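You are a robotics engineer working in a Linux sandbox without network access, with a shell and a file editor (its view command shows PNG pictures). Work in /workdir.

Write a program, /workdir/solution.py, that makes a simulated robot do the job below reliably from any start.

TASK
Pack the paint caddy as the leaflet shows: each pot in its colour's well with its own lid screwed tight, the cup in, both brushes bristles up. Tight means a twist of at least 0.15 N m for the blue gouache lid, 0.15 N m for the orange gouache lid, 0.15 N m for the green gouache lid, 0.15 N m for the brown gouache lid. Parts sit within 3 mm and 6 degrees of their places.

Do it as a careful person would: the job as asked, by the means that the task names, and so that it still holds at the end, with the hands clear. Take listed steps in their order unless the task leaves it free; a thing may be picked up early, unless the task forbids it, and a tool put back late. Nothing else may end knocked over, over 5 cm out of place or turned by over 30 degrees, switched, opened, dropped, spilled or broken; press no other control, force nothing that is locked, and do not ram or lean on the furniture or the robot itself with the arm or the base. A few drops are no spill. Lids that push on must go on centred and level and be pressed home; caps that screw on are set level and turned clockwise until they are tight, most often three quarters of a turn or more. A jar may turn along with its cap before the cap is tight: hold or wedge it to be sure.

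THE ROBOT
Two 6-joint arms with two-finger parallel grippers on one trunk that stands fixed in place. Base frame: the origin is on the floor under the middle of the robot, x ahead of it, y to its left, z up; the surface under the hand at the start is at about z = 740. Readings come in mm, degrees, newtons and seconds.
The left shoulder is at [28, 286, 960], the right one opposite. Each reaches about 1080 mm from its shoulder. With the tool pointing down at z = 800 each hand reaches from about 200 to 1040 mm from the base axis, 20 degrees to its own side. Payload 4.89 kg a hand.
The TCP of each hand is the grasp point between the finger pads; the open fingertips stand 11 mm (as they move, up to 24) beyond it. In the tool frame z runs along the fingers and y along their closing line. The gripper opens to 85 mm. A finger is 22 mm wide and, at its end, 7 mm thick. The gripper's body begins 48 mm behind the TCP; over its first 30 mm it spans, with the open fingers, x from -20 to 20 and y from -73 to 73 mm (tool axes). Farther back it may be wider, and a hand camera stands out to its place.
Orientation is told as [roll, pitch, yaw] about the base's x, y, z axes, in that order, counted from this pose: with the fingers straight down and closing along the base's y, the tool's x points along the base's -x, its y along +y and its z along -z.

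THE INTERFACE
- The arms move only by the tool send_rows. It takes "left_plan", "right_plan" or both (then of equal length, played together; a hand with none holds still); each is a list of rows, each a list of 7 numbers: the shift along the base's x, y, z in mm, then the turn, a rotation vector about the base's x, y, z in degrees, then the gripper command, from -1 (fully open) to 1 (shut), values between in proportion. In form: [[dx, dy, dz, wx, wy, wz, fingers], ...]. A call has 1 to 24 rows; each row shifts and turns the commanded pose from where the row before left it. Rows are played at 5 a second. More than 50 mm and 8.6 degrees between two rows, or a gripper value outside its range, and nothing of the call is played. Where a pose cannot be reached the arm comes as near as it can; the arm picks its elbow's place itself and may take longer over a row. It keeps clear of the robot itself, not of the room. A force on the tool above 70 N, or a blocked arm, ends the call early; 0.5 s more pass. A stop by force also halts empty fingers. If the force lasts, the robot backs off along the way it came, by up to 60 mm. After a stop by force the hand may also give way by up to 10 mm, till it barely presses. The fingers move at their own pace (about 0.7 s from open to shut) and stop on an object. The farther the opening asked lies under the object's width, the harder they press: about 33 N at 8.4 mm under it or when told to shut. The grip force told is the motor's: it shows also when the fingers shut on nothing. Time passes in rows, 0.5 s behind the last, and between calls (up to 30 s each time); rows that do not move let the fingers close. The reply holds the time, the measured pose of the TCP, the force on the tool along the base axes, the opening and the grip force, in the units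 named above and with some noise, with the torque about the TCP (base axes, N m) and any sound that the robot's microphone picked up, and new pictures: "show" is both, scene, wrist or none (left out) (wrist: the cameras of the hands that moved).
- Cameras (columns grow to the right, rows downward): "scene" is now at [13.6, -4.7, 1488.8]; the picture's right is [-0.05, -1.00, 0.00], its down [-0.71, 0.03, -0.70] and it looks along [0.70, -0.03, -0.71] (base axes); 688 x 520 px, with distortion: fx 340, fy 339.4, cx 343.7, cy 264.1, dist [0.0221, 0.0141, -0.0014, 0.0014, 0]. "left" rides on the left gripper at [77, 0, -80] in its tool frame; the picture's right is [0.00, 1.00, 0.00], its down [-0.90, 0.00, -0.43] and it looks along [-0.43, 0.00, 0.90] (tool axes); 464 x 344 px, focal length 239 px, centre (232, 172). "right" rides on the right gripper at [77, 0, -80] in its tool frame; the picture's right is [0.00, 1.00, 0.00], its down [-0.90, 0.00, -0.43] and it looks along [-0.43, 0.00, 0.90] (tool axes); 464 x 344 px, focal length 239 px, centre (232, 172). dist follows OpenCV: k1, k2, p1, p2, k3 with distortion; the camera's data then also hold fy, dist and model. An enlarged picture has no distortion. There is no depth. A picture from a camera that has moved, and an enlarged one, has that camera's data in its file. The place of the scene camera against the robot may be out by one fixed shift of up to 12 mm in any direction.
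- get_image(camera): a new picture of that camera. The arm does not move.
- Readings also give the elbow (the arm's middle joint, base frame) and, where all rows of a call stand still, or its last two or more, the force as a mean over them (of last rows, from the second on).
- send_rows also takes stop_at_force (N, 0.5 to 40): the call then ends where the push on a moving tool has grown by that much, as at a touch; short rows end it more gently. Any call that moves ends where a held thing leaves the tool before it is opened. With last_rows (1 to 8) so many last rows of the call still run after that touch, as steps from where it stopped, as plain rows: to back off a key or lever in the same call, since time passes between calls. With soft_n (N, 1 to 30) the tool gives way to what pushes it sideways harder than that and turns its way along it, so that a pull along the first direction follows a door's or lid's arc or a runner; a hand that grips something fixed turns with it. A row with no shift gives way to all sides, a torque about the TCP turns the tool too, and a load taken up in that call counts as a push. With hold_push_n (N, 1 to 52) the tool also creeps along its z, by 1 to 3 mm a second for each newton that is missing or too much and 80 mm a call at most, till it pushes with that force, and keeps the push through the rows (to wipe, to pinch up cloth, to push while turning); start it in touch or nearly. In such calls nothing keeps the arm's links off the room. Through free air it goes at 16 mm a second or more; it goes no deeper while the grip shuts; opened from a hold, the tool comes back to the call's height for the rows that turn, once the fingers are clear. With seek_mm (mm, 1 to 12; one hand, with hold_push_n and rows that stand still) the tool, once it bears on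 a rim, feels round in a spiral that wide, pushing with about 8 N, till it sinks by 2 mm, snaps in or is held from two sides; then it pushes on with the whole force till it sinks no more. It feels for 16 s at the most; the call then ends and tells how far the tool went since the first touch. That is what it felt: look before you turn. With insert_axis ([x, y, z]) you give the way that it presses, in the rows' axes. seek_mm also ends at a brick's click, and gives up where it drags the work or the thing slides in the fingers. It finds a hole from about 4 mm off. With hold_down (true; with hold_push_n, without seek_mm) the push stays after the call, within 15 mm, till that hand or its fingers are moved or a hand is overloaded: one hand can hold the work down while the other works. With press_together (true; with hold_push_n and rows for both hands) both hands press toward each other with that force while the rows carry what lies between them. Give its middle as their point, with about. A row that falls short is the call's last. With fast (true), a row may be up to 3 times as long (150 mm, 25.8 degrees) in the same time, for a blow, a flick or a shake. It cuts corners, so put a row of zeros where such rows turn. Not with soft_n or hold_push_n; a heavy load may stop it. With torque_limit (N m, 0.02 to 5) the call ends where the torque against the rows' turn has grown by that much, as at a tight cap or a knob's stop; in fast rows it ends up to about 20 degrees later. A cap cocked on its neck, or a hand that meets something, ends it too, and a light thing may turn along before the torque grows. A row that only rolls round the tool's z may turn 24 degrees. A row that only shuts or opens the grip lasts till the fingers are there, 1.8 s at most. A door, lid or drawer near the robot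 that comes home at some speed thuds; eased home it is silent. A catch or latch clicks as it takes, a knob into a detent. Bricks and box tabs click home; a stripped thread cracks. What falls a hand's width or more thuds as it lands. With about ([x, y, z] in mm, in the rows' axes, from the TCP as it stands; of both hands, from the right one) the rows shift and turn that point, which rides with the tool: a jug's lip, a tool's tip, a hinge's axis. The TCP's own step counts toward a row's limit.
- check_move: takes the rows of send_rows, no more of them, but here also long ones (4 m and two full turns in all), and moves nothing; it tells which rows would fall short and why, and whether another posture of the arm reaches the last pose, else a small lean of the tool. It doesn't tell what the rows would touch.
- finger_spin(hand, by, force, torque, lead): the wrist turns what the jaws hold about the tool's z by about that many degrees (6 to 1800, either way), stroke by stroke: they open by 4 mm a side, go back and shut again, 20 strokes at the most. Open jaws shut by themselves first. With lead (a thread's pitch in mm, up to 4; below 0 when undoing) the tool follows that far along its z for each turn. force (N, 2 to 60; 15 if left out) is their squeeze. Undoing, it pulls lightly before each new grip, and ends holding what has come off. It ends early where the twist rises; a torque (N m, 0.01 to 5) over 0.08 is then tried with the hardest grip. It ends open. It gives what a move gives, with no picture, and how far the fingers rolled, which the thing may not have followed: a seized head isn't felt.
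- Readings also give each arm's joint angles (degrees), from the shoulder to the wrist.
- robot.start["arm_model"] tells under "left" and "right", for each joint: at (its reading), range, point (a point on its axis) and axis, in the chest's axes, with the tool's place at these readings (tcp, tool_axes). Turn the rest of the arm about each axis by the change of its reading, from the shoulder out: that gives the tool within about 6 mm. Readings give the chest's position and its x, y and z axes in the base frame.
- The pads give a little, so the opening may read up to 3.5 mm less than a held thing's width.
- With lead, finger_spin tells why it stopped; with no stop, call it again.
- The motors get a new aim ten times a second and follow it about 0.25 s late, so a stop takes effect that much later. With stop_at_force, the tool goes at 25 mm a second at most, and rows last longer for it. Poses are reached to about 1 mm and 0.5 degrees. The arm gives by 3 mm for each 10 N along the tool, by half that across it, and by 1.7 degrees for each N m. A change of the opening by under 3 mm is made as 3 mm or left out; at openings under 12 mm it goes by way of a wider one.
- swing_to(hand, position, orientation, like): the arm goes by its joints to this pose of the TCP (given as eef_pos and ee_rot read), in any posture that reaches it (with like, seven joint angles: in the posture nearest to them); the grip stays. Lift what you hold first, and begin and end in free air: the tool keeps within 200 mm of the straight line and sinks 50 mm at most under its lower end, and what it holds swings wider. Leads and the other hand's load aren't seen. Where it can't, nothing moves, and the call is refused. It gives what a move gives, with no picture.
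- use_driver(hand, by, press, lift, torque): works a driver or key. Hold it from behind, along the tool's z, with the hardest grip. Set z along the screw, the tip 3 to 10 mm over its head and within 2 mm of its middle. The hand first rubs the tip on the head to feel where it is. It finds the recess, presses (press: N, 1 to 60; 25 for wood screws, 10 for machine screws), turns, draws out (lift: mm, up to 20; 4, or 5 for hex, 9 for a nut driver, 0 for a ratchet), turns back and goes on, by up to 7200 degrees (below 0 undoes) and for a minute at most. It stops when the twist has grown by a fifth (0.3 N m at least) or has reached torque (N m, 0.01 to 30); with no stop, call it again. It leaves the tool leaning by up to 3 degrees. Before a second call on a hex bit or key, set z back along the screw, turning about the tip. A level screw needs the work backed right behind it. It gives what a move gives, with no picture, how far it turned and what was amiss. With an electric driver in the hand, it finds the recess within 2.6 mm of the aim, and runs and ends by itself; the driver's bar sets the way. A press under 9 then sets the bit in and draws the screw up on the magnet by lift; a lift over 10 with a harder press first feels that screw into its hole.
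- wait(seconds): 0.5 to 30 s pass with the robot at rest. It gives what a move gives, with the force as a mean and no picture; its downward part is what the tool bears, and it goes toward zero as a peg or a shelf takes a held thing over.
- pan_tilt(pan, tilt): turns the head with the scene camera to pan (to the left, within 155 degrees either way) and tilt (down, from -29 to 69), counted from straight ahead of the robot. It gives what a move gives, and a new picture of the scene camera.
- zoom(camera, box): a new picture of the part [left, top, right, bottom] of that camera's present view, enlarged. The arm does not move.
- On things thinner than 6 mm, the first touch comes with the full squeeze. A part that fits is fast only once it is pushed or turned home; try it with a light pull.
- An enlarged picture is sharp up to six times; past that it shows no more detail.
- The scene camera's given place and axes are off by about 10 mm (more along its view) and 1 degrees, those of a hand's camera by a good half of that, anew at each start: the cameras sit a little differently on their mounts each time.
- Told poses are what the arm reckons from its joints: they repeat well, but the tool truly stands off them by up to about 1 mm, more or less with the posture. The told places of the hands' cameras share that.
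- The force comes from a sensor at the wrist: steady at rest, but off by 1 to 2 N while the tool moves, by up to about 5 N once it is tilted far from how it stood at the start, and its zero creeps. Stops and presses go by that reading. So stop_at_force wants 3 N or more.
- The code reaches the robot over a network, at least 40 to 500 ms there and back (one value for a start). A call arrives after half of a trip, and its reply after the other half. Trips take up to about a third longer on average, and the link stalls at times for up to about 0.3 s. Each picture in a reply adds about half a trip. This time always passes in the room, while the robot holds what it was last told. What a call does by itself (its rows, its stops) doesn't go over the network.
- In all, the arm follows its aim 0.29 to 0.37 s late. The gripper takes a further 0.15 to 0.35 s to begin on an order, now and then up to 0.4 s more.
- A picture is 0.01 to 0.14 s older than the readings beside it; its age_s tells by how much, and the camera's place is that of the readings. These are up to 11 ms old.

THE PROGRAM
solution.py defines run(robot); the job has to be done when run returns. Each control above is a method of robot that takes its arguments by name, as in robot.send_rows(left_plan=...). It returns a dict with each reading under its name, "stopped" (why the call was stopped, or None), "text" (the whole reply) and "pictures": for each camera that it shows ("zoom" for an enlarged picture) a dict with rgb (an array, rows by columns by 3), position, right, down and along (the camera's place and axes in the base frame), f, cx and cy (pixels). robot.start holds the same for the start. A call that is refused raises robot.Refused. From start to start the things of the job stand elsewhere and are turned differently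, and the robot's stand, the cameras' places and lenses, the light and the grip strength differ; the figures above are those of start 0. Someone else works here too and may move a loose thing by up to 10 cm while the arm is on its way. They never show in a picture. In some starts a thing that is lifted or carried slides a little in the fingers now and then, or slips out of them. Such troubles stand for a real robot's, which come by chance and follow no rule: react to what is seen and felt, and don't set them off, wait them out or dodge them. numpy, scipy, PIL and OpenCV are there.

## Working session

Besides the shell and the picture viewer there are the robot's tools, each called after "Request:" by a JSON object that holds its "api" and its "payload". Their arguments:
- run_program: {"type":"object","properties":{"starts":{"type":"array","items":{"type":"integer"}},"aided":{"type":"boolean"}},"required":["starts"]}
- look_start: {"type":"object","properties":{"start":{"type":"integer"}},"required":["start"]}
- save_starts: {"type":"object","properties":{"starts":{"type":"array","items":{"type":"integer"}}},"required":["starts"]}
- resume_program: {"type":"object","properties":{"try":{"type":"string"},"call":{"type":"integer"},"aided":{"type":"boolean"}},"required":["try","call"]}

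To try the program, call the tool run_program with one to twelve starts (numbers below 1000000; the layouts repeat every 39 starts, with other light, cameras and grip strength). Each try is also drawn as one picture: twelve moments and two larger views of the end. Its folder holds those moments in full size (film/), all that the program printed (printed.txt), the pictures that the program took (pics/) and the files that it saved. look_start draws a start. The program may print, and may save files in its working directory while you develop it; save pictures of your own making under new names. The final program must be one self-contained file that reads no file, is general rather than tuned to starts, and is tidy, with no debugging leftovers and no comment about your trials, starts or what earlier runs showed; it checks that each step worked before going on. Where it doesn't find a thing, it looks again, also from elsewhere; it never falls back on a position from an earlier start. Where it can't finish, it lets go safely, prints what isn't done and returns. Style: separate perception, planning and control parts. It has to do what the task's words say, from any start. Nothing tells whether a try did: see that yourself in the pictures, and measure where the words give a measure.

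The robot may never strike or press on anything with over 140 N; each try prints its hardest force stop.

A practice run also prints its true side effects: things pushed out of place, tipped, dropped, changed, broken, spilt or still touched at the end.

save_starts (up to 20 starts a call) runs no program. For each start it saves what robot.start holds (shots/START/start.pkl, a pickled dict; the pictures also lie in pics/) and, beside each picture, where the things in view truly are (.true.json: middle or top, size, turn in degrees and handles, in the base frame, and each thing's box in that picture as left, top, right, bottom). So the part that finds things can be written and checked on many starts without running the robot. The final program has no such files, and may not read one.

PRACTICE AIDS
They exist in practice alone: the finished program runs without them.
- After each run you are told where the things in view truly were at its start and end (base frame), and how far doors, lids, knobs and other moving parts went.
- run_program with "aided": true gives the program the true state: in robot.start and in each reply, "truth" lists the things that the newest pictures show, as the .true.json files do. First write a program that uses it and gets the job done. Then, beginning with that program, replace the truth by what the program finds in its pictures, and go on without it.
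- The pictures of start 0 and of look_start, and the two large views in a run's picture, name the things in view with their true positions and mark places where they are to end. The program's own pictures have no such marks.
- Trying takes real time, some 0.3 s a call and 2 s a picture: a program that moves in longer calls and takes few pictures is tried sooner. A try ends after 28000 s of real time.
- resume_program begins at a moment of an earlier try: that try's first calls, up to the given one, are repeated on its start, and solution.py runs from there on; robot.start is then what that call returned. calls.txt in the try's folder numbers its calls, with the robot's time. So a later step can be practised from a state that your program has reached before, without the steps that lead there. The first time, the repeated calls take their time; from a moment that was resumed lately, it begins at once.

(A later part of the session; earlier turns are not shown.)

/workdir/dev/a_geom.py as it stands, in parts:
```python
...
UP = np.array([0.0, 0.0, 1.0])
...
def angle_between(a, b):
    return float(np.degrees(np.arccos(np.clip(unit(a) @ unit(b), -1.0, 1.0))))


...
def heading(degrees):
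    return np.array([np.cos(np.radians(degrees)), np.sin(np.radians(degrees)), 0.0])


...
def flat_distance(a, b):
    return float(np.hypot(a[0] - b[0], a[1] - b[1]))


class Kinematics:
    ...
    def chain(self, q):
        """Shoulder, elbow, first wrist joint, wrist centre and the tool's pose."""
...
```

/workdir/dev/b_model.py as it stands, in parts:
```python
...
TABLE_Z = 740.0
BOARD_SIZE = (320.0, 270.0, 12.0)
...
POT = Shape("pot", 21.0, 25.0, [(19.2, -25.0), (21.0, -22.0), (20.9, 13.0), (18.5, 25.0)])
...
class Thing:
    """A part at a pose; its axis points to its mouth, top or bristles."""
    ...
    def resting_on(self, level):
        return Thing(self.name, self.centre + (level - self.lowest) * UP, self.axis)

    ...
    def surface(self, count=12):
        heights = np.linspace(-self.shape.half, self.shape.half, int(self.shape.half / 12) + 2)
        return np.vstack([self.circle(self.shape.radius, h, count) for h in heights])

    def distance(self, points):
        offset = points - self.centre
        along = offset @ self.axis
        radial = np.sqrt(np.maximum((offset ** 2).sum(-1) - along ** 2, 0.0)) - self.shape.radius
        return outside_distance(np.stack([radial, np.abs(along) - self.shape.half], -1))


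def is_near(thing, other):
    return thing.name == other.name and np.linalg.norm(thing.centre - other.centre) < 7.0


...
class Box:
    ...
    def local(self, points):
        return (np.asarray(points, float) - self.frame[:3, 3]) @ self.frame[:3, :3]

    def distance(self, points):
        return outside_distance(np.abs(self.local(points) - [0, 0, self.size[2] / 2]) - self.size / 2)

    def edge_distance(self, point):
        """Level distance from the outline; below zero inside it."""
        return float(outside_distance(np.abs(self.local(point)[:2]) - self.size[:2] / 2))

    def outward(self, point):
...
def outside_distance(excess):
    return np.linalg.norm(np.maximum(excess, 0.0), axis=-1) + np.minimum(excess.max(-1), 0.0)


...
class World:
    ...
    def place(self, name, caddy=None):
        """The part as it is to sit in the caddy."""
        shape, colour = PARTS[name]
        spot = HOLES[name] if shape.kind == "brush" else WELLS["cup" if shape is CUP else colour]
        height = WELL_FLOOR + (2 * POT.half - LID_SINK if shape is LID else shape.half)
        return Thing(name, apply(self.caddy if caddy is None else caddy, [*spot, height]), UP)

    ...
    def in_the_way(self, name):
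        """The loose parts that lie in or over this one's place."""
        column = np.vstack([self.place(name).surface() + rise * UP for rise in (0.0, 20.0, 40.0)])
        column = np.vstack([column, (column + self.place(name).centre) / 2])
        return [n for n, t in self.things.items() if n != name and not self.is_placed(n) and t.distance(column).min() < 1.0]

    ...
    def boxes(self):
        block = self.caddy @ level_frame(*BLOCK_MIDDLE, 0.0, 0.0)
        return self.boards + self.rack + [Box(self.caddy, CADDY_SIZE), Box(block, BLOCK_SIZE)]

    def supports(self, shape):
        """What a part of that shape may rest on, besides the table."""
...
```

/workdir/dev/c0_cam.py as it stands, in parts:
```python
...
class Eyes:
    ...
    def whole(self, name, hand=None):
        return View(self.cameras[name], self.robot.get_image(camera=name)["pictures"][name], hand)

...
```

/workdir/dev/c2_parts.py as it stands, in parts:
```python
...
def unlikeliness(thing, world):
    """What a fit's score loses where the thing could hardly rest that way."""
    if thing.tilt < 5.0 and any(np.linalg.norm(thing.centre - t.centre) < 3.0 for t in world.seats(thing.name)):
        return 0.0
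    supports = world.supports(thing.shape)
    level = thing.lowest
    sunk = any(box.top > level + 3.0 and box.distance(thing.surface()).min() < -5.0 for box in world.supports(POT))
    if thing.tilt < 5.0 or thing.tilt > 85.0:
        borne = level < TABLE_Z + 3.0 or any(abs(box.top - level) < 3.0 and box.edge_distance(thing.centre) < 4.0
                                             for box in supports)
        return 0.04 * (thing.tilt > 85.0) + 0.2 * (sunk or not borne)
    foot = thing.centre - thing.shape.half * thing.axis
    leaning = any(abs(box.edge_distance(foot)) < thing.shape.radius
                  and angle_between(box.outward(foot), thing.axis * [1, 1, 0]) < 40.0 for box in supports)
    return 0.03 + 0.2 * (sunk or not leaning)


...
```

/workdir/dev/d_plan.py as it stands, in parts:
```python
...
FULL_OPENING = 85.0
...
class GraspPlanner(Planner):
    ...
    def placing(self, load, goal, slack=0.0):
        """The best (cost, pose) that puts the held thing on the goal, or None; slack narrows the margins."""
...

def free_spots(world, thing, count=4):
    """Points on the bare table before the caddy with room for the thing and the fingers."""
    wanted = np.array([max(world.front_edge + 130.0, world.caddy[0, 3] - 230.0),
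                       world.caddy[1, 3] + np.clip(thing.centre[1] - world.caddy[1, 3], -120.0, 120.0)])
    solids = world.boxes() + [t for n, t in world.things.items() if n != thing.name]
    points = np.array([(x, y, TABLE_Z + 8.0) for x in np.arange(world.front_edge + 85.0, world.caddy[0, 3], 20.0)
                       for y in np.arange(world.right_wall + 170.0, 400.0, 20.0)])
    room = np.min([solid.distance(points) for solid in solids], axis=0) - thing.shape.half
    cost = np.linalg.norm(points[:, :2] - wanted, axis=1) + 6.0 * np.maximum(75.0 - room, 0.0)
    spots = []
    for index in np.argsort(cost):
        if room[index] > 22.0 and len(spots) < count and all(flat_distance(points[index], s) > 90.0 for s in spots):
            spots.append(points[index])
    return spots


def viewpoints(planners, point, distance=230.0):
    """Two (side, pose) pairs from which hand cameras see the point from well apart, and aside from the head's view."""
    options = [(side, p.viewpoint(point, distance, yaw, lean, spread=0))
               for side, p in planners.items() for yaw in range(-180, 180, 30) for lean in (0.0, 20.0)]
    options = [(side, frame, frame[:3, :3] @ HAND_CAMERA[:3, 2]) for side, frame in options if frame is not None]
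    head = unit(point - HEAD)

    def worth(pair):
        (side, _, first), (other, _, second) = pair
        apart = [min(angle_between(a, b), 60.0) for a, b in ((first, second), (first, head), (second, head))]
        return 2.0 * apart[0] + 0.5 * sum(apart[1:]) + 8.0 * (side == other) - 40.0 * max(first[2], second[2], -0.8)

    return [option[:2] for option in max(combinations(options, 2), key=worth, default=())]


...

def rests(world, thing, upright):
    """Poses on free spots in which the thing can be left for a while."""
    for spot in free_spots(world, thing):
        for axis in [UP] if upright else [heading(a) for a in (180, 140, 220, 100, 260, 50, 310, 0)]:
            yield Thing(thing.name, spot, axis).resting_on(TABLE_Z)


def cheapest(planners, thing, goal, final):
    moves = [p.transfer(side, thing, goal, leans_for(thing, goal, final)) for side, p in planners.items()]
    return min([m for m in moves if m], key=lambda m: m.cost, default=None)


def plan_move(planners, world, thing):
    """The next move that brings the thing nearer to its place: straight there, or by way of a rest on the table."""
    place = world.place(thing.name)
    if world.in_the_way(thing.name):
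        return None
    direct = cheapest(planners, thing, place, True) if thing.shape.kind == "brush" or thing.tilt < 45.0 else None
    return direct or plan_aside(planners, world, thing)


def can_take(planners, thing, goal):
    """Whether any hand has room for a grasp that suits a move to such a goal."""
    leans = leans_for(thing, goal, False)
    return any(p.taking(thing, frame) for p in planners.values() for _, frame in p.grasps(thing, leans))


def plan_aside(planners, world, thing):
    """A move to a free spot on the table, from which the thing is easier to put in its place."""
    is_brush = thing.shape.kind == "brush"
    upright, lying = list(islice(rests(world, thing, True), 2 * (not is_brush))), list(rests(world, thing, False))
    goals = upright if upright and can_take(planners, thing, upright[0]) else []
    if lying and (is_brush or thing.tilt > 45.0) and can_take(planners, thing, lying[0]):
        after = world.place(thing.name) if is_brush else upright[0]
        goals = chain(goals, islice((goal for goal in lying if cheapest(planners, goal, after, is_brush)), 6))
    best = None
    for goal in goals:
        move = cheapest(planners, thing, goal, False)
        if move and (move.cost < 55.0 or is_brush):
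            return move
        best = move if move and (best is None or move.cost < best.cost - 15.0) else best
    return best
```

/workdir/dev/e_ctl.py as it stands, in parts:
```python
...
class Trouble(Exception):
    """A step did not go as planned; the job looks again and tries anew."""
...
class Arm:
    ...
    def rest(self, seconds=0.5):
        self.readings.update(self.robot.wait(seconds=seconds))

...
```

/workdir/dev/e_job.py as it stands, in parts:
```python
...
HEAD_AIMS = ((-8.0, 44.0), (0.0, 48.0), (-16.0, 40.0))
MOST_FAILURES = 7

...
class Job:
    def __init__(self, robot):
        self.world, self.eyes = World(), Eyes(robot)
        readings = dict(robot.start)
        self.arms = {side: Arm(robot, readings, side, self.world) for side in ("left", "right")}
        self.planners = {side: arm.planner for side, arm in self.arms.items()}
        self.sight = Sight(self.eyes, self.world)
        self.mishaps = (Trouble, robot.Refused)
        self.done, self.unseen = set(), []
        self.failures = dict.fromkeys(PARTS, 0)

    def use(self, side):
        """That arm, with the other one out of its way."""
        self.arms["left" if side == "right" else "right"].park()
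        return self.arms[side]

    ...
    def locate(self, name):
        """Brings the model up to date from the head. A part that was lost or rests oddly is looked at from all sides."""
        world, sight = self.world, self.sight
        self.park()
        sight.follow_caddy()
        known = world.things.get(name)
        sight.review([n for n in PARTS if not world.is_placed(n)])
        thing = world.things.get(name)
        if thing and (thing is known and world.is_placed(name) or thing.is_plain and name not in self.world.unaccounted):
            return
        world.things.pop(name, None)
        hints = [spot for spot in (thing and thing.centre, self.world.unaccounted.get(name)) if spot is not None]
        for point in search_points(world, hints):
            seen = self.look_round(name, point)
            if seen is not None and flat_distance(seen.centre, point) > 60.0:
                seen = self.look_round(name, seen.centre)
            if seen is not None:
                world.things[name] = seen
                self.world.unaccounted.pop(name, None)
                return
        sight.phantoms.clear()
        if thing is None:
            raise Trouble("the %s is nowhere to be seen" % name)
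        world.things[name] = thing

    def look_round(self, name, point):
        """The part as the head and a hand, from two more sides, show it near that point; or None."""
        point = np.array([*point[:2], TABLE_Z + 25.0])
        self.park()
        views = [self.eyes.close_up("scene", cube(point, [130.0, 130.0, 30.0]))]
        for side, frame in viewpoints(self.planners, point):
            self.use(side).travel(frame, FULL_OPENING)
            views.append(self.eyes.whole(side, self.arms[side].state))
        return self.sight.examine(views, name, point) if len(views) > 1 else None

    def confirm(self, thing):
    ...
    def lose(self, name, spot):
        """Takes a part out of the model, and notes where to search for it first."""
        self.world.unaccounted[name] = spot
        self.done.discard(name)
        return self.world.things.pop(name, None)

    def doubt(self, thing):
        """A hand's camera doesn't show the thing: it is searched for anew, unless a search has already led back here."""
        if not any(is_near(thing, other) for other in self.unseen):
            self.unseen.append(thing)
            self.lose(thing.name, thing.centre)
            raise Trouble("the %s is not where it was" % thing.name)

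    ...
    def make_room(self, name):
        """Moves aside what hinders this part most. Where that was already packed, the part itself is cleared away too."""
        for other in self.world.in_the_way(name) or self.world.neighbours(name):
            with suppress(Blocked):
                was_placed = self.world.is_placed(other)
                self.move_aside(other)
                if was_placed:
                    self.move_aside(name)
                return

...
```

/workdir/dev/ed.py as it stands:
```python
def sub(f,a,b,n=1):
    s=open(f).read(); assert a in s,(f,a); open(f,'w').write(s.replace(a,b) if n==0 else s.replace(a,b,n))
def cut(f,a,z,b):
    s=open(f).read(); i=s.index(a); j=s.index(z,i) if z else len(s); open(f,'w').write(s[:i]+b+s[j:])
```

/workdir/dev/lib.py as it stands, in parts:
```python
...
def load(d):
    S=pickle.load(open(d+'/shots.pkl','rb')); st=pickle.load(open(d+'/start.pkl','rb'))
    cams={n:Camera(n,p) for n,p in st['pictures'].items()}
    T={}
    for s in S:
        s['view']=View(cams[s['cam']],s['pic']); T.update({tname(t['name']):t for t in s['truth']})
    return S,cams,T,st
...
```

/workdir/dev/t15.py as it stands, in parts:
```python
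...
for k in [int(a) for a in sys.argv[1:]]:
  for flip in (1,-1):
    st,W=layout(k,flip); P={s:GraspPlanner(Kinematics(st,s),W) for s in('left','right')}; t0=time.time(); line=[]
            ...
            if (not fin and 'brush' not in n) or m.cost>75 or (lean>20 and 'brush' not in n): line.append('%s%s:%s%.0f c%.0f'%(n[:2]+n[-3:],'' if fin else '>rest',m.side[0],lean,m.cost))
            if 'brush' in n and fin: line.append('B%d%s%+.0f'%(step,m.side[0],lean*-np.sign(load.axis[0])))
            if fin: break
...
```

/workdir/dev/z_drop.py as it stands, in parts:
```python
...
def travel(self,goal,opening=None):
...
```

```bash
cd /workdir/dev; cat > /tmp/p.py <<'E'
from ed import *
sub('c2_parts.py','''    sunk = any(box.top > level + 3.0 and box.distance(thing.surface()).min() < -5.0 for box in world.supports(POT))
''','''    sunk = any(box.depth(thing.surface()) > 5.0 for box in world.supports(POT))
''')
sub('b_model.py','''    def edge_distance(self, point):
        """Level distance from the outline; below zero inside it."""
        return float(outside_distance(np.abs(self.local(point)[:2]) - self.size[:2] / 2))
''','''    def edge_distance(self, points):
        """Level distance from the outline; below zero inside it."""
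        return outside_distance(np.abs(self.local(points)[..., :2]) - self.size[:2] / 2)

    def depth(self, points):
        """How far the deepest of the points lies within the box's top and sides."""
        return float(np.minimum(self.top - points[:, 2], -self.edge_distance(points)).max())
''')
cut('d_plan.py','def free_spots(','def viewpoints(','''def free_spots(world, thing, count=5):
    """Points with room for the thing and the fingers, before the caddy; for a brush, which rolls far, on a board."""
    points = np.array([(x, y, TABLE_Z) for x in np.arange(world.front_edge + 85.0, world.caddy[0, 3] + 60.0, 20.0)
                       for y in np.arange(world.right_wall + 170.0, 400.0, 20.0)])
    inset = np.max([-board.edge_distance(points) for board in world.boards] + [np.full(len(points), -np.inf)], axis=0)
    points[inset > 0.0, 2] += BOARD_SIZE[2]
    solids = world.boxes()[len(world.boards):] + [t for n, t in world.things.items() if n != thing.name]
    room = np.min([solid.distance(points + 8.0 * UP) for solid in solids] + [np.abs(inset) + 25.0 * (inset > 0.0)], axis=0)
    room -= thing.shape.half
    if thing.shape.kind == "brush":
        cost = 0.5 * np.linalg.norm(points - thing.centre, axis=1) + 300.0 * (inset < 0.0)
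    else:
        wanted = np.array([max(world.front_edge + 160.0, world.caddy[0, 3] - 230.0),
                           world.caddy[1, 3] + np.clip(thing.centre[1] - world.caddy[1, 3], -120.0, 120.0)])
        cost = np.linalg.norm(points[:, :2] - wanted, axis=1) + 300.0 * (inset > 0.0)
    spots = []
    for index in np.argsort(cost + 6.0 * np.maximum(75.0 - room, 0.0)):
        if room[index] > 22.0 and len(spots) < count and all(flat_distance(points[index], s) > 90.0 for s in spots):
            spots.append(points[index])
    return spots


''')
sub('d_plan.py','yield Thing(thing.name, spot, axis).resting_on(TABLE_Z)','yield Thing(thing.name, spot, axis).resting_on(spot[2])')
sub('d_plan.py','"""A move to a free spot on the table, from which','"""A move to a free spot, from which')
sub('d_plan.py','by way of a rest on the table."""','by way of a rest."""')
sub('e_job.py','''        for side, frame in viewpoints(self.planners, point):
            self.use(side).travel(frame, FULL_OPENING)
            views.append(self.eyes.whole(side, self.arms[side].state))
''','''        for side, frame in viewpoints(self.planners, point):
            with suppress(Trouble):
                self.use(side).travel(frame, FULL_OPENING)
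                views.append(self.eyes.whole(side, self.arms[side].state))
''')
sub('e_job.py','''        if thing is None:
            raise Trouble("the %s is nowhere''','''        if thing is None:
            self.failures[name] += 2
            raise Trouble("the %s is nowhere''')
sub('e_job.py','''        """A hand's camera doesn't show the thing: it is searched for anew, unless a search has already led back here."""
        if not any(is_near(thing, other) for other in self.unseen):
            self.unseen.append(thing)
            self.lose(thing.name, thing.centre)
            raise Trouble("the %s is not where it was" % thing.name)''','''        """Has the thing searched for anew, unless a search has already led back here."""
        if not any(is_near(thing, other) for other in self.doubted):
            self.doubted.append(thing)
            self.lose(thing.name, thing.centre)
            raise Trouble("the %s may not be where it seemed to be" % thing.name)''')
sub('e_job.py','self.done, self.unseen = set(), []','self.done, self.doubted = set(), []')
sub('e_job.py','''        for other in self.world.in_the_way(name) or''','''        self.doubt(self.world.things[name])
        for other in self.world.in_the_way(name) or''')
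sub('e_job.py','MOST_FAILURES = 7','MOST_FAILURES = 8')
sub('t15.py',"if 'brush' in n and fin:","if 'brush' in n and not fin: line.append('rest%s%s c%.0f'%(m.side[0],(m.goal.centre-[W.front_edge,0,740]).round().astype(int).tolist(),m.cost))\n            if 'brush' in n and fin:")
E
PYTHONPATH=. python3 /tmp/p.py; export OMP_NUM_THREADS=1; (timeout 550 python3 -u t15.py 0 2 3 5 9 11 14 20 > /tmp/a.txt 2>&1 &) ; timeout 550 python3 -u t15.py 4 22 27 28 29 32 33 36 37 > /tmp/b.txt 2>&1; sleep 15; cat /tmp/a.txt /tmp/b.txt | cut -c1-220
```

```text
0 16s restr[405, 196, 20] c35 | B1r+45 | restr[405, 196, 18] c46 | B1l+45
2 24s blpot>rest:r45 c21 | Sbr(12, 90) | cucup:r24 c43 | restr[325, -404, 20] c34 | B1r+60 | restr[325, -404, 18] c36 | B1r+60
2 24s blpot>rest:l50 c25 | Sbr(12, 90) | cucup:r24 c43 | restr[325, -404, 20] c34 | B1r+60 | restr[325, -404, 18] c36 | B1r+60
3 23s grpot>rest:l90 c42 | grpot>rest:r45 c22 | restr[405, 196, 20] c35 | B1r+45 | restr[405, 196, 18] c46 | B1l+45
3 18s grpot>rest:l45 c47 | restr[405, 196, 20] c35 | B1r+45 | restr[405, 196, 18] c46 | B1l+45
5 24s orpot>rest:r45 c22 | orlid:r24 c54 | thush>rest:r90 c97 | restr[425, 196, 20] c97 | B1r+45 | restr[425, 196, 18] c34 | B1l+60
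5 24s orpot>rest:l45 c18 | orlid:r24 c54 | thush>rest:r90 c97 | restr[425, 196, 20] c97 | B1r+45 | restr[425, 196, 18] c34 | B1l+60
9 24s brpot:r32 c47 | Sbr(12, 90) | grlid:r32 c56 | cucup:l24 c46 | restr[325, -404, 20] c34 | B1r+60 | restr[325, -404, 18] c36 | B1r+60
11 7s cucup>rest:l45 c20 | B0r+60 | B0r+60
11 8s cucup>rest:r45 c24 | B0r+60 | B0r+60
Traceback (most recent call last):
  File "/workdir/dev/t15.py", line 12, in <module>
    load=t.moved(np.linalg.inv(m.grasp)); pl=P[m.side].placing(load,m.goal)[1]; p=P[m.side]
                                             ~~~~~~~~~~~~~~~~~~~~~~~~~~~~~~^^^
TypeError: 'NoneType' object is not subscriptable
4 16s restr[405, 196, 20] c35 | B1r+45 | restr[405, 196, 18] c46 | B1l+45
22 17s restr[405, 186, 20] c33 | B1r+45 | restr[405, 186, 18] c42 | B1l+45
27 29s restl[405, 239, 20] c56 | B1l+45 | restr[305, -361, 18] c34 | B1r-45
28 24s brpot:r32 c47 | Sbr(12, 90) | orlid:r24 c54 | cucup:r24 c42 | restr[325, -404, 20] c34 | B1r+60 | restr[325, -404, 18] c36 | B1r+60
29 33s blpot>rest:l50 c39 | brlid:r32 c57 | restl[405, 246, 20] c56 | B1l+45 | restr[325, -354, 18] c34 | B1r-45
29 35s blpot>rest:l100 c34 | blpot>rest:r45 c22 | brlid:r32 c57 | restl[405, 246, 20] c56 | B1l+45 | restr[325, -354, 18] c34 | B1r-45
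32 8s grpot>rest:l50 c32 | orlid:r24 c50 | B0r+60 | B0r+60
32 8s grpot>rest:r50 c32 | orlid:r24 c50 | B0r+60 | B0r+60
33 7s blpot>rest:r45 c21 | B0r+60 | B0r+60
33 6s blpot>rest:l45 c17 | B0r+60 | B0r+60
36 29s restl[425, 246, 20] c65 | B1l+45 | restr[325, -354, 18] c34 | B1r-45
37 30s grlid:r32 c59 | restl[425, 247, 20] c46 | B1l+45 | restr[345, -373, 18] c34 | B1r-45
```

```bash
cd /workdir/dev; cat > /tmp/p.py <<'E'
from ed import *
cut('d_plan.py','''    if thing.shape.kind == "brush":
        cost = 0.5''','def viewpoints(','''    if thing.shape.kind == "brush":
        cost = np.linalg.norm(points - thing.centre, axis=1) + 60.0 * (inset < 0.0) + 6.0 * np.maximum(40.0 - room, 0.0)
    else:
        wanted = np.array([max(world.front_edge + 160.0, world.caddy[0, 3] - 230.0),
                           world.caddy[1, 3] + np.clip(thing.centre[1] - world.caddy[1, 3], -120.0, 120.0)])
        cost = np.linalg.norm(points[:, :2] - wanted, axis=1) + 300.0 * (inset > 0.0) + 6.0 * np.maximum(75.0 - room, 0.0)
    spots = []
    for index in np.argsort(cost):
        if room[index] > 22.0 and len(spots) < count and all(flat_distance(points[index], s) > 90.0 for s in spots):
            spots.append(points[index])
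    return spots


''')
sub('d_plan.py','def free_spots(world, thing, count=5):\n    """Points with room for the thing and the fingers, before the caddy; for a brush, which rolls far, on a board."""','def free_spots(world, thing, count=6):\n    """Points with room for the thing and the fingers: before the caddy, or for a brush on a board near by."""')
cut('d_plan.py','def rests(','def cheapest(','''def rests(world, thing, upright):
    """Poses on free spots in which the thing can be left for a while.

    A brush is turned as little as may be: lying across, it would roll toward the table's edge."""
    axes = [UP] if upright else [heading(a) for a in (180, 140, 220, 100, 260, 50, 310, 0)]
    poses = [Thing(thing.name, spot, axis).resting_on(spot[2]) for spot in free_spots(world, thing) for axis in axes]
    if thing.shape.kind == "brush":
        poses.sort(key=lambda t: flat_distance(t.centre, thing.centre) + 1.5 * angle_between(t.axis, thing.axis)
                   + 250.0 * abs(t.axis[1]))
    return poses


''')
cut('d_plan.py','def plan_aside(',None,'''def plan_aside(planners, world, thing):
    """A move to a free spot, from which the thing is easier to put in its place."""
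    is_brush = thing.shape.kind == "brush"
    upright, lying = [] if is_brush else rests(world, thing, True)[:2], rests(world, thing, False)
    goals = [(goal, 0.0) for goal in upright] if upright and can_take(planners, thing, upright[0]) else []
    if lying and (is_brush or thing.tilt > 45.0) and can_take(planners, thing, lying[0]):
        after = world.place(thing.name) if is_brush else upright[0]
        sequels = ((goal, cheapest(planners, goal, after, is_brush)) for goal in lying)
        goals = chain(goals, islice(((goal, max(move.cost - 60.0, 0.0)) for goal, move in sequels if move), 6))
    best, least = None, np.inf
    for goal, sequel_cost in goals:
        move = cheapest(planners, thing, goal, False)
        if move and move.cost + sequel_cost < least - 15.0:
            best, least = move, move.cost + sequel_cost
        if least < 55.0:
            break
    return best
''')
sub('t15.py',"pl=P[m.side].placing(load,m.goal)[1]","pl=(P[m.side].placing(load,m.goal) or P[m.side].placing(load,m.goal,0.6))[1]")
sub('t15.py',"(m.goal.centre-[W.front_edge,0,740]).round().astype(int).tolist(),m.cost)","(m.goal.centre-t.centre).round().astype(int).tolist()+[round(angle_between(t.axis,m.goal.axis))],m.cost)")
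sub('t15.py',"line.append('B%d%s%+.0f'%(step,m.side[0],lean*-np.sign(load.axis[0])))","line.append('B%d%s%+.0f c%.0f'%(step,m.side[0],lean*-np.sign(load.axis[0]),m.cost))")
sub('t15.py',"for flip in (1,-1):","for flip in (1,):")
E
PYTHONPATH=. python3 /tmp/p.py; export OMP_NUM_THREADS=1; (timeout 550 python3 -u t15.py 0 2 3 5 9 1 14 20 > /tmp/a.txt 2>&1 &) ; timeout 550 python3 -u t15.py 4 22 27 28 29 6 36 37 > /tmp/b.txt 2>&1; sleep 15; cat /tmp/a.txt /tmp/b.txt | cut -c1-220
```

```text
0 6s restr[-140, -19, -10, 0] c11 | B1r+50 c20 | restr[-120, 21, -10, 0] c14 | B1r+55 c27
2 7s blpot>rest:r45 c21 | Sbr(12, 90) | cucup:r24 c43 | restr[-280, 101, -22, 0] c18 | B1r+55 c22 | restr[-300, 1, -22, 0] c17 | B1r+45 c22
3 13s grpot>rest:l90 c42 | grpot>rest:r45 c22 | restr[-140, -39, -10, 0] c11 | B1r+50 c20 | restr[-120, 21, -10, 0] c14 | B1r+55 c27
5 7s orpot>rest:r45 c22 | orlid:r24 c54 | restr[-140, -19, -10, 0] c11 | B1r+50 c20 | restr[-120, 21, -10, 0] c14 | B1r+55 c27
9 5s brpot:r32 c47 | Sbr(12, 90) | grlid:r32 c56 | cucup:l24 c46 | restr[-280, 101, -22, 0] c18 | B1r+55 c22 | restr[-300, 1, -22, 0] c17 | B1r+45 c22
1 5s blpot:r24 c41 | restr[-140, -39, -10, 0] c11 | B1r+60 c23 | restr[-300, 1, -22, 0] c14 | B1r+45 c22
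14 8s brpot>rest:l50 c41 | restr[-140, -39, -10, 0] c12 | B1r+50 c20 | restr[-120, 21, -10, 0] c14 | B1r+55 c27
20 7s blpot>rest:r45 c21 | restr[-260, 121, -22, 0] c12 | B1r+60 c23 | restr[-300, 1, -22, 0] c13 | B1r+45 c22
4 6s restr[-140, -19, -10, 0] c11 | B1r+50 c20 | restr[-120, 21, -10, 0] c14 | B1r+55 c27
22 6s restr[-140, -39, -10, 0] c11 | B1r+50 c20 | restr[-120, 21, -10, 0] c13 | B1r+55 c27
27 5s restr[-140, -19, -10, 0] c12 | B1r+60 c23 | restr[-135, 21, -10, 0] c13 | B1r+60 c28
28 7s brpot:r32 c47 | Sbr(12, 90) | orlid:r24 c54 | cucup:r24 c42 | restr[-280, 101, -22, 0] c18 | B1r+55 c22 | restr[-300, 1, -22, 0] c17 | B1r+45 c22
29 10s blpot>rest:l50 c39 | brlid:r32 c57 | restr[-260, 121, -22, 0] c12 | B1r+60 c23 | restr[-300, 1, -22, 0] c13 | B1r+45 c22
6 6s orlid:r24 c47 | restr[-140, -19, -10, 0] c12 | B1r+60 c23 | restr[-119, 21, -10, 0] c14 | B1r+60 c28
36 7s restr[-140, -39, -10, 0] c12 | B1r+60 c23 | restr[-300, 1, -22, 0] c13 | B1r+45 c22
37 9s grlid:r32 c59 | restr[-140, -39, -10, 0] c12 | B1r+55 c22 | restr[-124, 1, -10, 0] c14 | B1r+60 c27
```

```bash
cd /workdir/dev && ls && wc -l [a-e]*_*.py z_*.py && cat build.sh && ./build.sh z_dev.py && python3 -m py_compile ../solution.py && echo ok
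```

```text
a_geom.py
b_model.py
build.sh
c0_cam.py
c0b_paint.py
c1_caddy.py
c2_parts.py
c3_bench.py
c4_sight.py
collect.py
d_plan.py
e1.py
e2.py
e3.py
e4.py
e_ctl.py
e_job.py
ed.py
lg.py
lg2.py
lib.py
m1.py
m2.py
mont.py
sh.py
t1.py
t10.py
t11.py
t12.py
t13.py
t14.py
t15.py
t16.py
t2.py
t20.py
t21.py
t22.py
t23.py
t24.py
t25.py
t26.py
t27.py
t28.py
t29.py
t3.py
t30.py
t31.py
t32.py
t33.py
t34.py
t35.py
t36.py
t37.py
t4.py
t5.py
t6.py
t7.py
t8.py
t9.py
truth.py
x1.py
x_lib.py
z_cock.py
z_dev.py
z_drop.py
   156 a_geom.py
   234 b_model.py
   111 c0_cam.py
    34 c0b_paint.py
   189 c1_caddy.py
   345 c2_parts.py
    60 c3_bench.py
   168 c4_sight.py
   380 d_plan.py
   189 e_ctl.py
   385 e_job.py
    11 z_cock.py
    67 z_dev.py
    24 z_drop.py
  2353 total
#!/bin/bash
cd /workdir/dev; cat $(ls [a-e]*_*.py | LC_ALL=C sort) $* > ../solution.py; python3 -m py_compile ../solution.py && wc -l ../solution.py
2318 ../solution.py
ok
```

```bash
cd /workdir/dev && cat e_job.py
```

```text
# ======================================================================================
# The job
# ======================================================================================

STEPS = ([c + " pot" for c in COLOURS], [c + " lid" for c in COLOURS], ["cup"], ["thick brush", "thin brush"])
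SOCKET_DEPTH = {"pot": 14.5, "cup": 14.5, "lid": 5.5, "brush": 30.0}
HEAD_AIMS = ((-8.0, 44.0), (0.0, 48.0), (-16.0, 40.0))
MOST_FAILURES = 8

# A lid is run down in a grip and tightened with the fingertips on its top, where they can push hard enough
# to keep the pot from turning in its well. Each pair is a push (N) and the torque (N m) that ends the turn.
RUN_DOWN = (10.0, 0.1)
TIGHTENING = ((27.0, 0.28), (27.0, 0.28), (30.0, 0.27), (30.0, 0.25), (30.0, 0.23), (30.0, 0.22))
MOST_TURN = 800.0


class Job:
    def __init__(self, robot):
        self.world, self.eyes = World(), Eyes(robot)
        readings = dict(robot.start)
        self.arms = {side: Arm(robot, readings, side, self.world) for side in ("left", "right")}
        self.planners = {side: arm.planner for side, arm in self.arms.items()}
        self.sight = Sight(self.eyes, self.world)
        self.mishaps = (Trouble, robot.Refused)
        self.done, self.doubted = set(), []
        self.failures = dict.fromkeys(PARTS, 0)

    def use(self, side):
        """That arm, with the other one out of its way."""
        self.arms["left" if side == "right" else "right"].park()
        return self.arms[side]

    def park(self):
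        for arm in self.arms.values():
            arm.park()

    # ---- getting to know the scene

    def prepare(self):
        self.park()
        for aim in HEAD_AIMS:
            self.eyes.aim_head(*aim)
            if self.sight.find_caddy() is not None:
                break
        else:
            raise Trouble("the caddy is not in sight")
        self.sight.measure_furniture()
        self.calibrate()
        self.sight.measure_furniture()

    def calibrate(self):
        """Finds how the three cameras sit, by showing each of them the caddy's rings."""
        world = self.world
        for _ in range(3):
            sightings, middle = [self.sight.find_caddy()], world.caddy[:3, 3] + CADDY_SIZE[2] * UP
            for side, arm in self.arms.items():
                views = []
                for yaw, distance, lean in ((-70, 250.0, 0), (0, 290.0, 20), (70, 250.0, 0)):
                    frame = arm.planner.viewpoint(middle, distance, yaw, lean)
                    if frame is not None:
                        self.use(side).travel(frame, FULL_OPENING)
                        views.append(self.eyes.whole(side, arm.state))
                self.eyes.cameras[side].balance(views)
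                sightings += [ring_sighting(view, world.caddy) for view in views]
            self.park()
            sightings = [s for s in sightings + [ring_sighting(self.sight.caddy_view(world.caddy), world.caddy)] if s]
            names = [s.view.camera.name for s in sightings]
            if all(names.count(name) >= 2 for name in self.eyes.cameras):
                caddy = calibrate(sightings, world.caddy)
                if max(np.std(s.misses(caddy)) for s in sightings) < 2.0:
                    world.caddy = caddy
                    return
            for camera in self.eyes.cameras.values():
                camera.error = np.eye(4)
        raise Trouble("the cameras could not be calibrated on the caddy")

    def locate(self, name):
        """Brings the model up to date from the head. A part that was lost or rests oddly is looked at from all sides."""
        world, sight = self.world, self.sight
        self.park()
        sight.follow_caddy()
        known = world.things.get(name)
        sight.review([n for n in PARTS if not world.is_placed(n)])
        thing = world.things.get(name)
        if thing and (thing is known and world.is_placed(name) or thing.is_plain and name not in self.world.unaccounted):
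            return
        world.things.pop(name, None)
        hints = [spot for spot in (thing and thing.centre, self.world.unaccounted.get(name)) if spot is not None]
        for point in search_points(world, hints):
            seen = self.look_round(name, point)
            if seen is not None and flat_distance(seen.centre, point) > 60.0:
                seen = self.look_round(name, seen.centre)
            if seen is not None:
                world.things[name] = seen
                self.world.unaccounted.pop(name, None)
                return
        sight.phantoms.clear()
        if thing is None:
            self.failures[name] += 2
            raise Trouble("the %s is nowhere to be seen" % name)
        world.things[name] = thing

    def look_round(self, name, point):
        """The part as the head and a hand, from two more sides, show it near that point; or None."""
        point = np.array([*point[:2], TABLE_Z + 25.0])
        self.park()
        views = [self.eyes.close_up("scene", cube(point, [130.0, 130.0, 30.0]))]
        for side, frame in viewpoints(self.planners, point):
            with suppress(Trouble):
                self.use(side).travel(frame, FULL_OPENING)
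                views.append(self.eyes.whole(side, self.arms[side].state))
        return self.sight.examine(views, name, point) if len(views) > 1 else None

    def confirm(self, thing):
        """Whether the head's camera or a hand's shows the thing at that pose."""
        if self.sight.is_at(thing):
            return True
        for side, planner in self.planners.items():
            frame = planner.viewpoint(thing.centre, 220.0, 0.0, 10.0, spread=90)
            if frame is not None:
                self.use(side).travel(frame, FULL_OPENING)
                if self.sight.is_at(thing, self.arms[side]):
                    return True
        return False

    # ---- moving one part

    def fetch(self, name, plan):
        """Takes the part in a hand, for the move that `plan` gives; gives the arm and that move."""
        world = self.world
        for _ in range(4):
            thing = world.things[name]
            move = plan(self.planners, world, thing)
            if move is None:
                raise Blocked("no grasp on the " + name)
            arm = self.use(move.side)
            arm.travel(backed(move.grasp, APPROACH), move.opening)
            sighted = self.sight.closer_look(arm, thing)
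            if sighted is None:
                self.doubt(thing)
            seen = world.things[name] = sighted or thing
            grasp = following(move.grasp, thing, seen)
            grasp = shifted(grasp, max(min(seen.lowest, world.level_at(seen.centre)) + 1.2
                                       - lowest_point(grasp, 2 * seen.shape.radius), 0.0) * UP)
            if is_near(seen, thing) and angle_between(seen.axis, thing.axis) < 7.0 and arm.planner.taking(seen, grasp):
                try:
                    arm.pick(seen, grasp, move.opening)
                except Trouble:
                    self.sight.phantoms += [] if sighted else [thing]
                    self.lose(name, seen.centre)
                    raise
                del world.things[name]
                return arm, move
        raise Trouble("the %s could not be lined up with the fingers" % name)

    def lose(self, name, spot):
        """Takes a part out of the model, and notes where to search for it first."""
        self.world.unaccounted[name] = spot
        self.done.discard(name)
        return self.world.things.pop(name, None)

    def doubt(self, thing):
        """Has the thing searched for anew, unless a search has already led back here."""
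        if not any(is_near(thing, other) for other in self.doubted):
            self.doubted.append(thing)
            self.lose(thing.name, thing.centre)
            raise Trouble("the %s may not be where it seemed to be" % thing.name)

    def hover(self, arm, goal):
        """Carries the held thing to above the goal, and measures there how it sits in the fingers."""
        for _ in range(3):
            placing = arm.planner.placing(arm.load, goal) or arm.planner.placing(arm.load, goal, 0.6)
            if placing is None:
                raise Trouble("the %s can't be set down as it is held" % goal.name)
            arm.travel(shifted(placing[1], HOVER * UP))
            if not arm.holds(goal.shape):
                raise Trouble("the %s slipped out" % goal.name)
            view = self.eyes.whole(arm.side, arm.state)
            seen = self.sight.held(view, arm.pose, arm.load) or arm.load.moved(arm.pose)
            arm.load = seen.moved(np.linalg.inv(arm.pose))
            if angle_between(seen.axis, goal.axis) < 5.0:
                return view
        raise Trouble("the %s keeps slipping" % goal.name)

    def release(self, arm, thing):
        arm.let_go(2 * thing.shape.radius + 10.0)
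        self.world.things[thing.name] = thing
        self.world.unaccounted.pop(thing.name, None)
        arm.withdraw()

    def put_aside(self, arm, goal):
        self.hover(arm, goal)
        arm.lower(following(arm.pose, arm.load.moved(arm.pose), goal), 18.0)
        arm.unload()
        self.release(arm, goal)

    def put_in(self, arm, name):
        world, caddy_checked = self.world, False
        set_on = lambda t: Thing(name, t.centre + LID_TRAVEL * UP * (t.shape is LID), UP)
        for count in range(4):
            socket = self.sight.socket(self.hover(arm, set_on(world.place(name))), name)
            if socket is None and not caddy_checked:
                arm.park()
                self.sight.follow_caddy()
                caddy_checked = True
                continue
            frame = following(arm.pose, arm.load.moved(arm.pose), set_on(socket or world.place(name)))
            depth = SOCKET_DEPTH[arm.load.shape.kind]
            if arm.insert(frame, depth, feel_round=count >= 2):
                break
            arm.nudge((depth + 10.0) * UP, step=8.0)
        else:
            raise Trouble("the %s does not go in" % name)
        placed = set_on(world.place(name))
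        self.release(arm, placed)
        if not self.sight.is_at(placed, arm):
            self.park()
            self.sight.follow_caddy()
            if not self.confirm(world.things[name]):
                self.lose(name, placed.centre)
                raise Trouble("the %s did not stay in its place" % name)

    # ---- screwing a lid

    def screw(self, name):
        """Turns a lid that sits on its pot until it is tight."""
        world, opening = self.world, 2 * LID.radius + 12.0
        lid = world.things[name]
        options = [(plan, side) for side, p in self.planners.items() for plan in [p.stroke(lid, opening)] if plan]
        if not options:
            raise Trouble("no hand can turn the " + name)
        near = lambda side: np.linalg.norm(self.arms[side].pose[:3, 3] - lid.centre) < 200.0
        (_, spin, lean, sweep), side = min(options, key=lambda o: o[0][0] - 5.0 * near(o[1]))
        arm = self.use(side)
        arm.travel(backed(gripping(lid, spin, lean, 0.0), APPROACH), opening)
        seen = self.sight.is_at(lid, arm)
        if seen is None:
            self.doubt(lid)
        lid = Thing(name, [*((seen or lid).centre[:2] + lid.centre[:2]) / 2, world.place(name).centre[2] + LID_TRAVEL], UP)
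        try:
            self.run_down(arm, lid, spin, lean, sweep, opening)
            tight = any(self.tighten(arm, name, spin, lean, lid.centre, *stage) for stage in TIGHTENING)
        except Trouble:
            arm.unload()
            arm.let_go(opening)
            self.lose(name, lid.centre)
            raise
        finally:
            arm.withdraw()
        world.things[name] = world.place(name)
        if not tight:
            raise Trouble("the %s does not get tight" % name)

    def run_down(self, arm, lid, spin, lean, sweep, opening):
        """Turns the lid stroke by stroke until it starts to bind."""
        grip = lambda at: gripping(lid, at, lean, -1.0)
        if not arm.reach_for(grip(spin)):
            raise Trouble("the fingers met something on their way to the " + lid.name)
        total, stopped = 0.0, False
        while not stopped and total < MOST_TURN:
            if not arm.close_on(LID) or arm.opening < 2 * LID.radius - 3.0:
                raise Trouble("the fingers missed the " + lid.name)
            turned, stopped = arm.twist(lid.centre, sweep, *RUN_DOWN, 8.0)
            if stopped and "torque" not in stopped:
                raise Trouble("the turn was cut short: " + stopped)
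            total += turned
            arm.unload()
            arm.let_go(opening)
            arm.move([grip(at) for at in np.linspace(spin - turned, spin, 30)])

    def tighten(self, arm, name, spin, lean, centre, push, torque):
        """One short turn with the fingertips pressed on the lid's top; true where it ends at that torque."""
        top = np.array([*centre[:2], self.world.place(name).centre[2] + LID.half])
        frame = pressing(top, spin, lean)
        arm.nudge((frame[2, 3] + 10.0 - arm.pose[2, 3]) * UP, step=10.0)
        arm.set_fingers(PRESS_OPENING)
        if abs(arm.lower(frame, 10.0)) > 3.0:
            raise Trouble("the %s is not down on its pot" % name)
        _, stopped = arm.twist(top, 36.0, push, torque, 3.0)
        arm.unload()
        return "torque" in stopped

    # ---- the whole job

    def pack(self, name):
        self.locate(name)
        for _ in range(5):
            if self.world.is_placed(name):
                if PARTS[name][0] is LID:
                    self.screw(name)
                self.done.add(name)
                return
            arm, move = self.fetch(name, plan_move)
            if flat_distance(move.goal.centre, self.world.place(name).centre) > 1.0:
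                self.put_aside(arm, move.goal)
            else:
                self.put_in(arm, name)
        raise Trouble("the %s could not be brought to its place" % name)

    def move_aside(self, name):
        arm, move = self.fetch(name, plan_aside)
        self.done.discard(name)
        self.put_aside(arm, move.goal)

    def make_room(self, name):
        """Moves aside what hinders this part most. Where that was already packed, the part itself is cleared away too."""
        self.doubt(self.world.things[name])
        for other in self.world.in_the_way(name) or self.world.neighbours(name):
            with suppress(Blocked):
                was_placed = self.world.is_placed(other)
                self.move_aside(other)
                if was_placed:
                    self.move_aside(name)
                return

    def free_hand(self, arm):
        """Sets down what the hand still holds, on a free spot if it can, and opens the fingers."""
        if arm.load is None:
            return
        thing = arm.load.moved(arm.pose)
        self.lose(thing.name, thing.centre)
        goals = chain(() if thing.shape.kind == "brush" else rests(self.world, thing, True), rests(self.world, thing, False))
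        goal = next((g for g in goals if arm.planner.placing(arm.load, g)), None) if arm.holds(thing.shape) else None
        try:
            if goal is not None:
                self.put_aside(arm, goal)
                self.lose(thing.name, goal.centre)
                return
        except self.mishaps as mishap:
            print("Trouble:", mishap)
        if arm.load is not None and arm.holds(thing.shape):
            arm.nudge((TABLE_Z - lowest_point(arm.pose, arm.opening, arm.load)) * UP, step=5.0, stop_at_force=5.0)
            arm.let_go(2 * thing.shape.radius + 10.0)
            arm.withdraw()
        arm.load = None
        arm.rest(2.0)

    def attempt(self, step, *arguments):
        """Runs a step; where it fails, the hands are freed. Gives the mishap, or None."""
        try:
            step(*arguments)
            return None
        except self.mishaps as mishap:
            print("Trouble:", mishap)
            for arm in self.arms.values():
                with suppress(*self.mishaps):
                    self.free_hand(arm)
            return mishap

    def is_due(self, name):
        shape, colour = PARTS[name]
        return (name not in self.done and self.failures[name] < MOST_FAILURES
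                and (shape is not LID or colour + " pot" in self.done))

    def inspect(self):
        """Looks at all that is packed; what is not in its place is to be done anew."""
        self.park()
        self.sight.follow_caddy()
        for name in sorted(self.done):
            covered = PARTS[name][0] is POT and PARTS[name][1] + " lid" in self.done
            if not covered and not self.confirm(self.world.place(name)):
                self.failures[name] += 1
                self.lose(name, self.world.place(name).centre)
            self.park()

    def run(self):
        if any(self.attempt(self.prepare) is None for _ in range(3)):
            while any(map(self.is_due, PARTS)):
                for step in STEPS:
                    while any(map(self.is_due, step)):
                        name = min(filter(self.is_due, step), key=lambda n: self.failures[n] // 2)
                        mishap = self.attempt(self.pack, name)
                        self.failures[name] += mishap is not None
                        if isinstance(mishap, Blocked):
                            self.attempt(self.make_room, name)
                self.attempt(self.inspect)
        self.attempt(self.park)
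        missing = [name for name in PARTS if name not in self.done]
        print("Not done: " + ", ".join(missing) if missing else "The caddy is packed.")


def run(robot):
    Job(robot).run()
```

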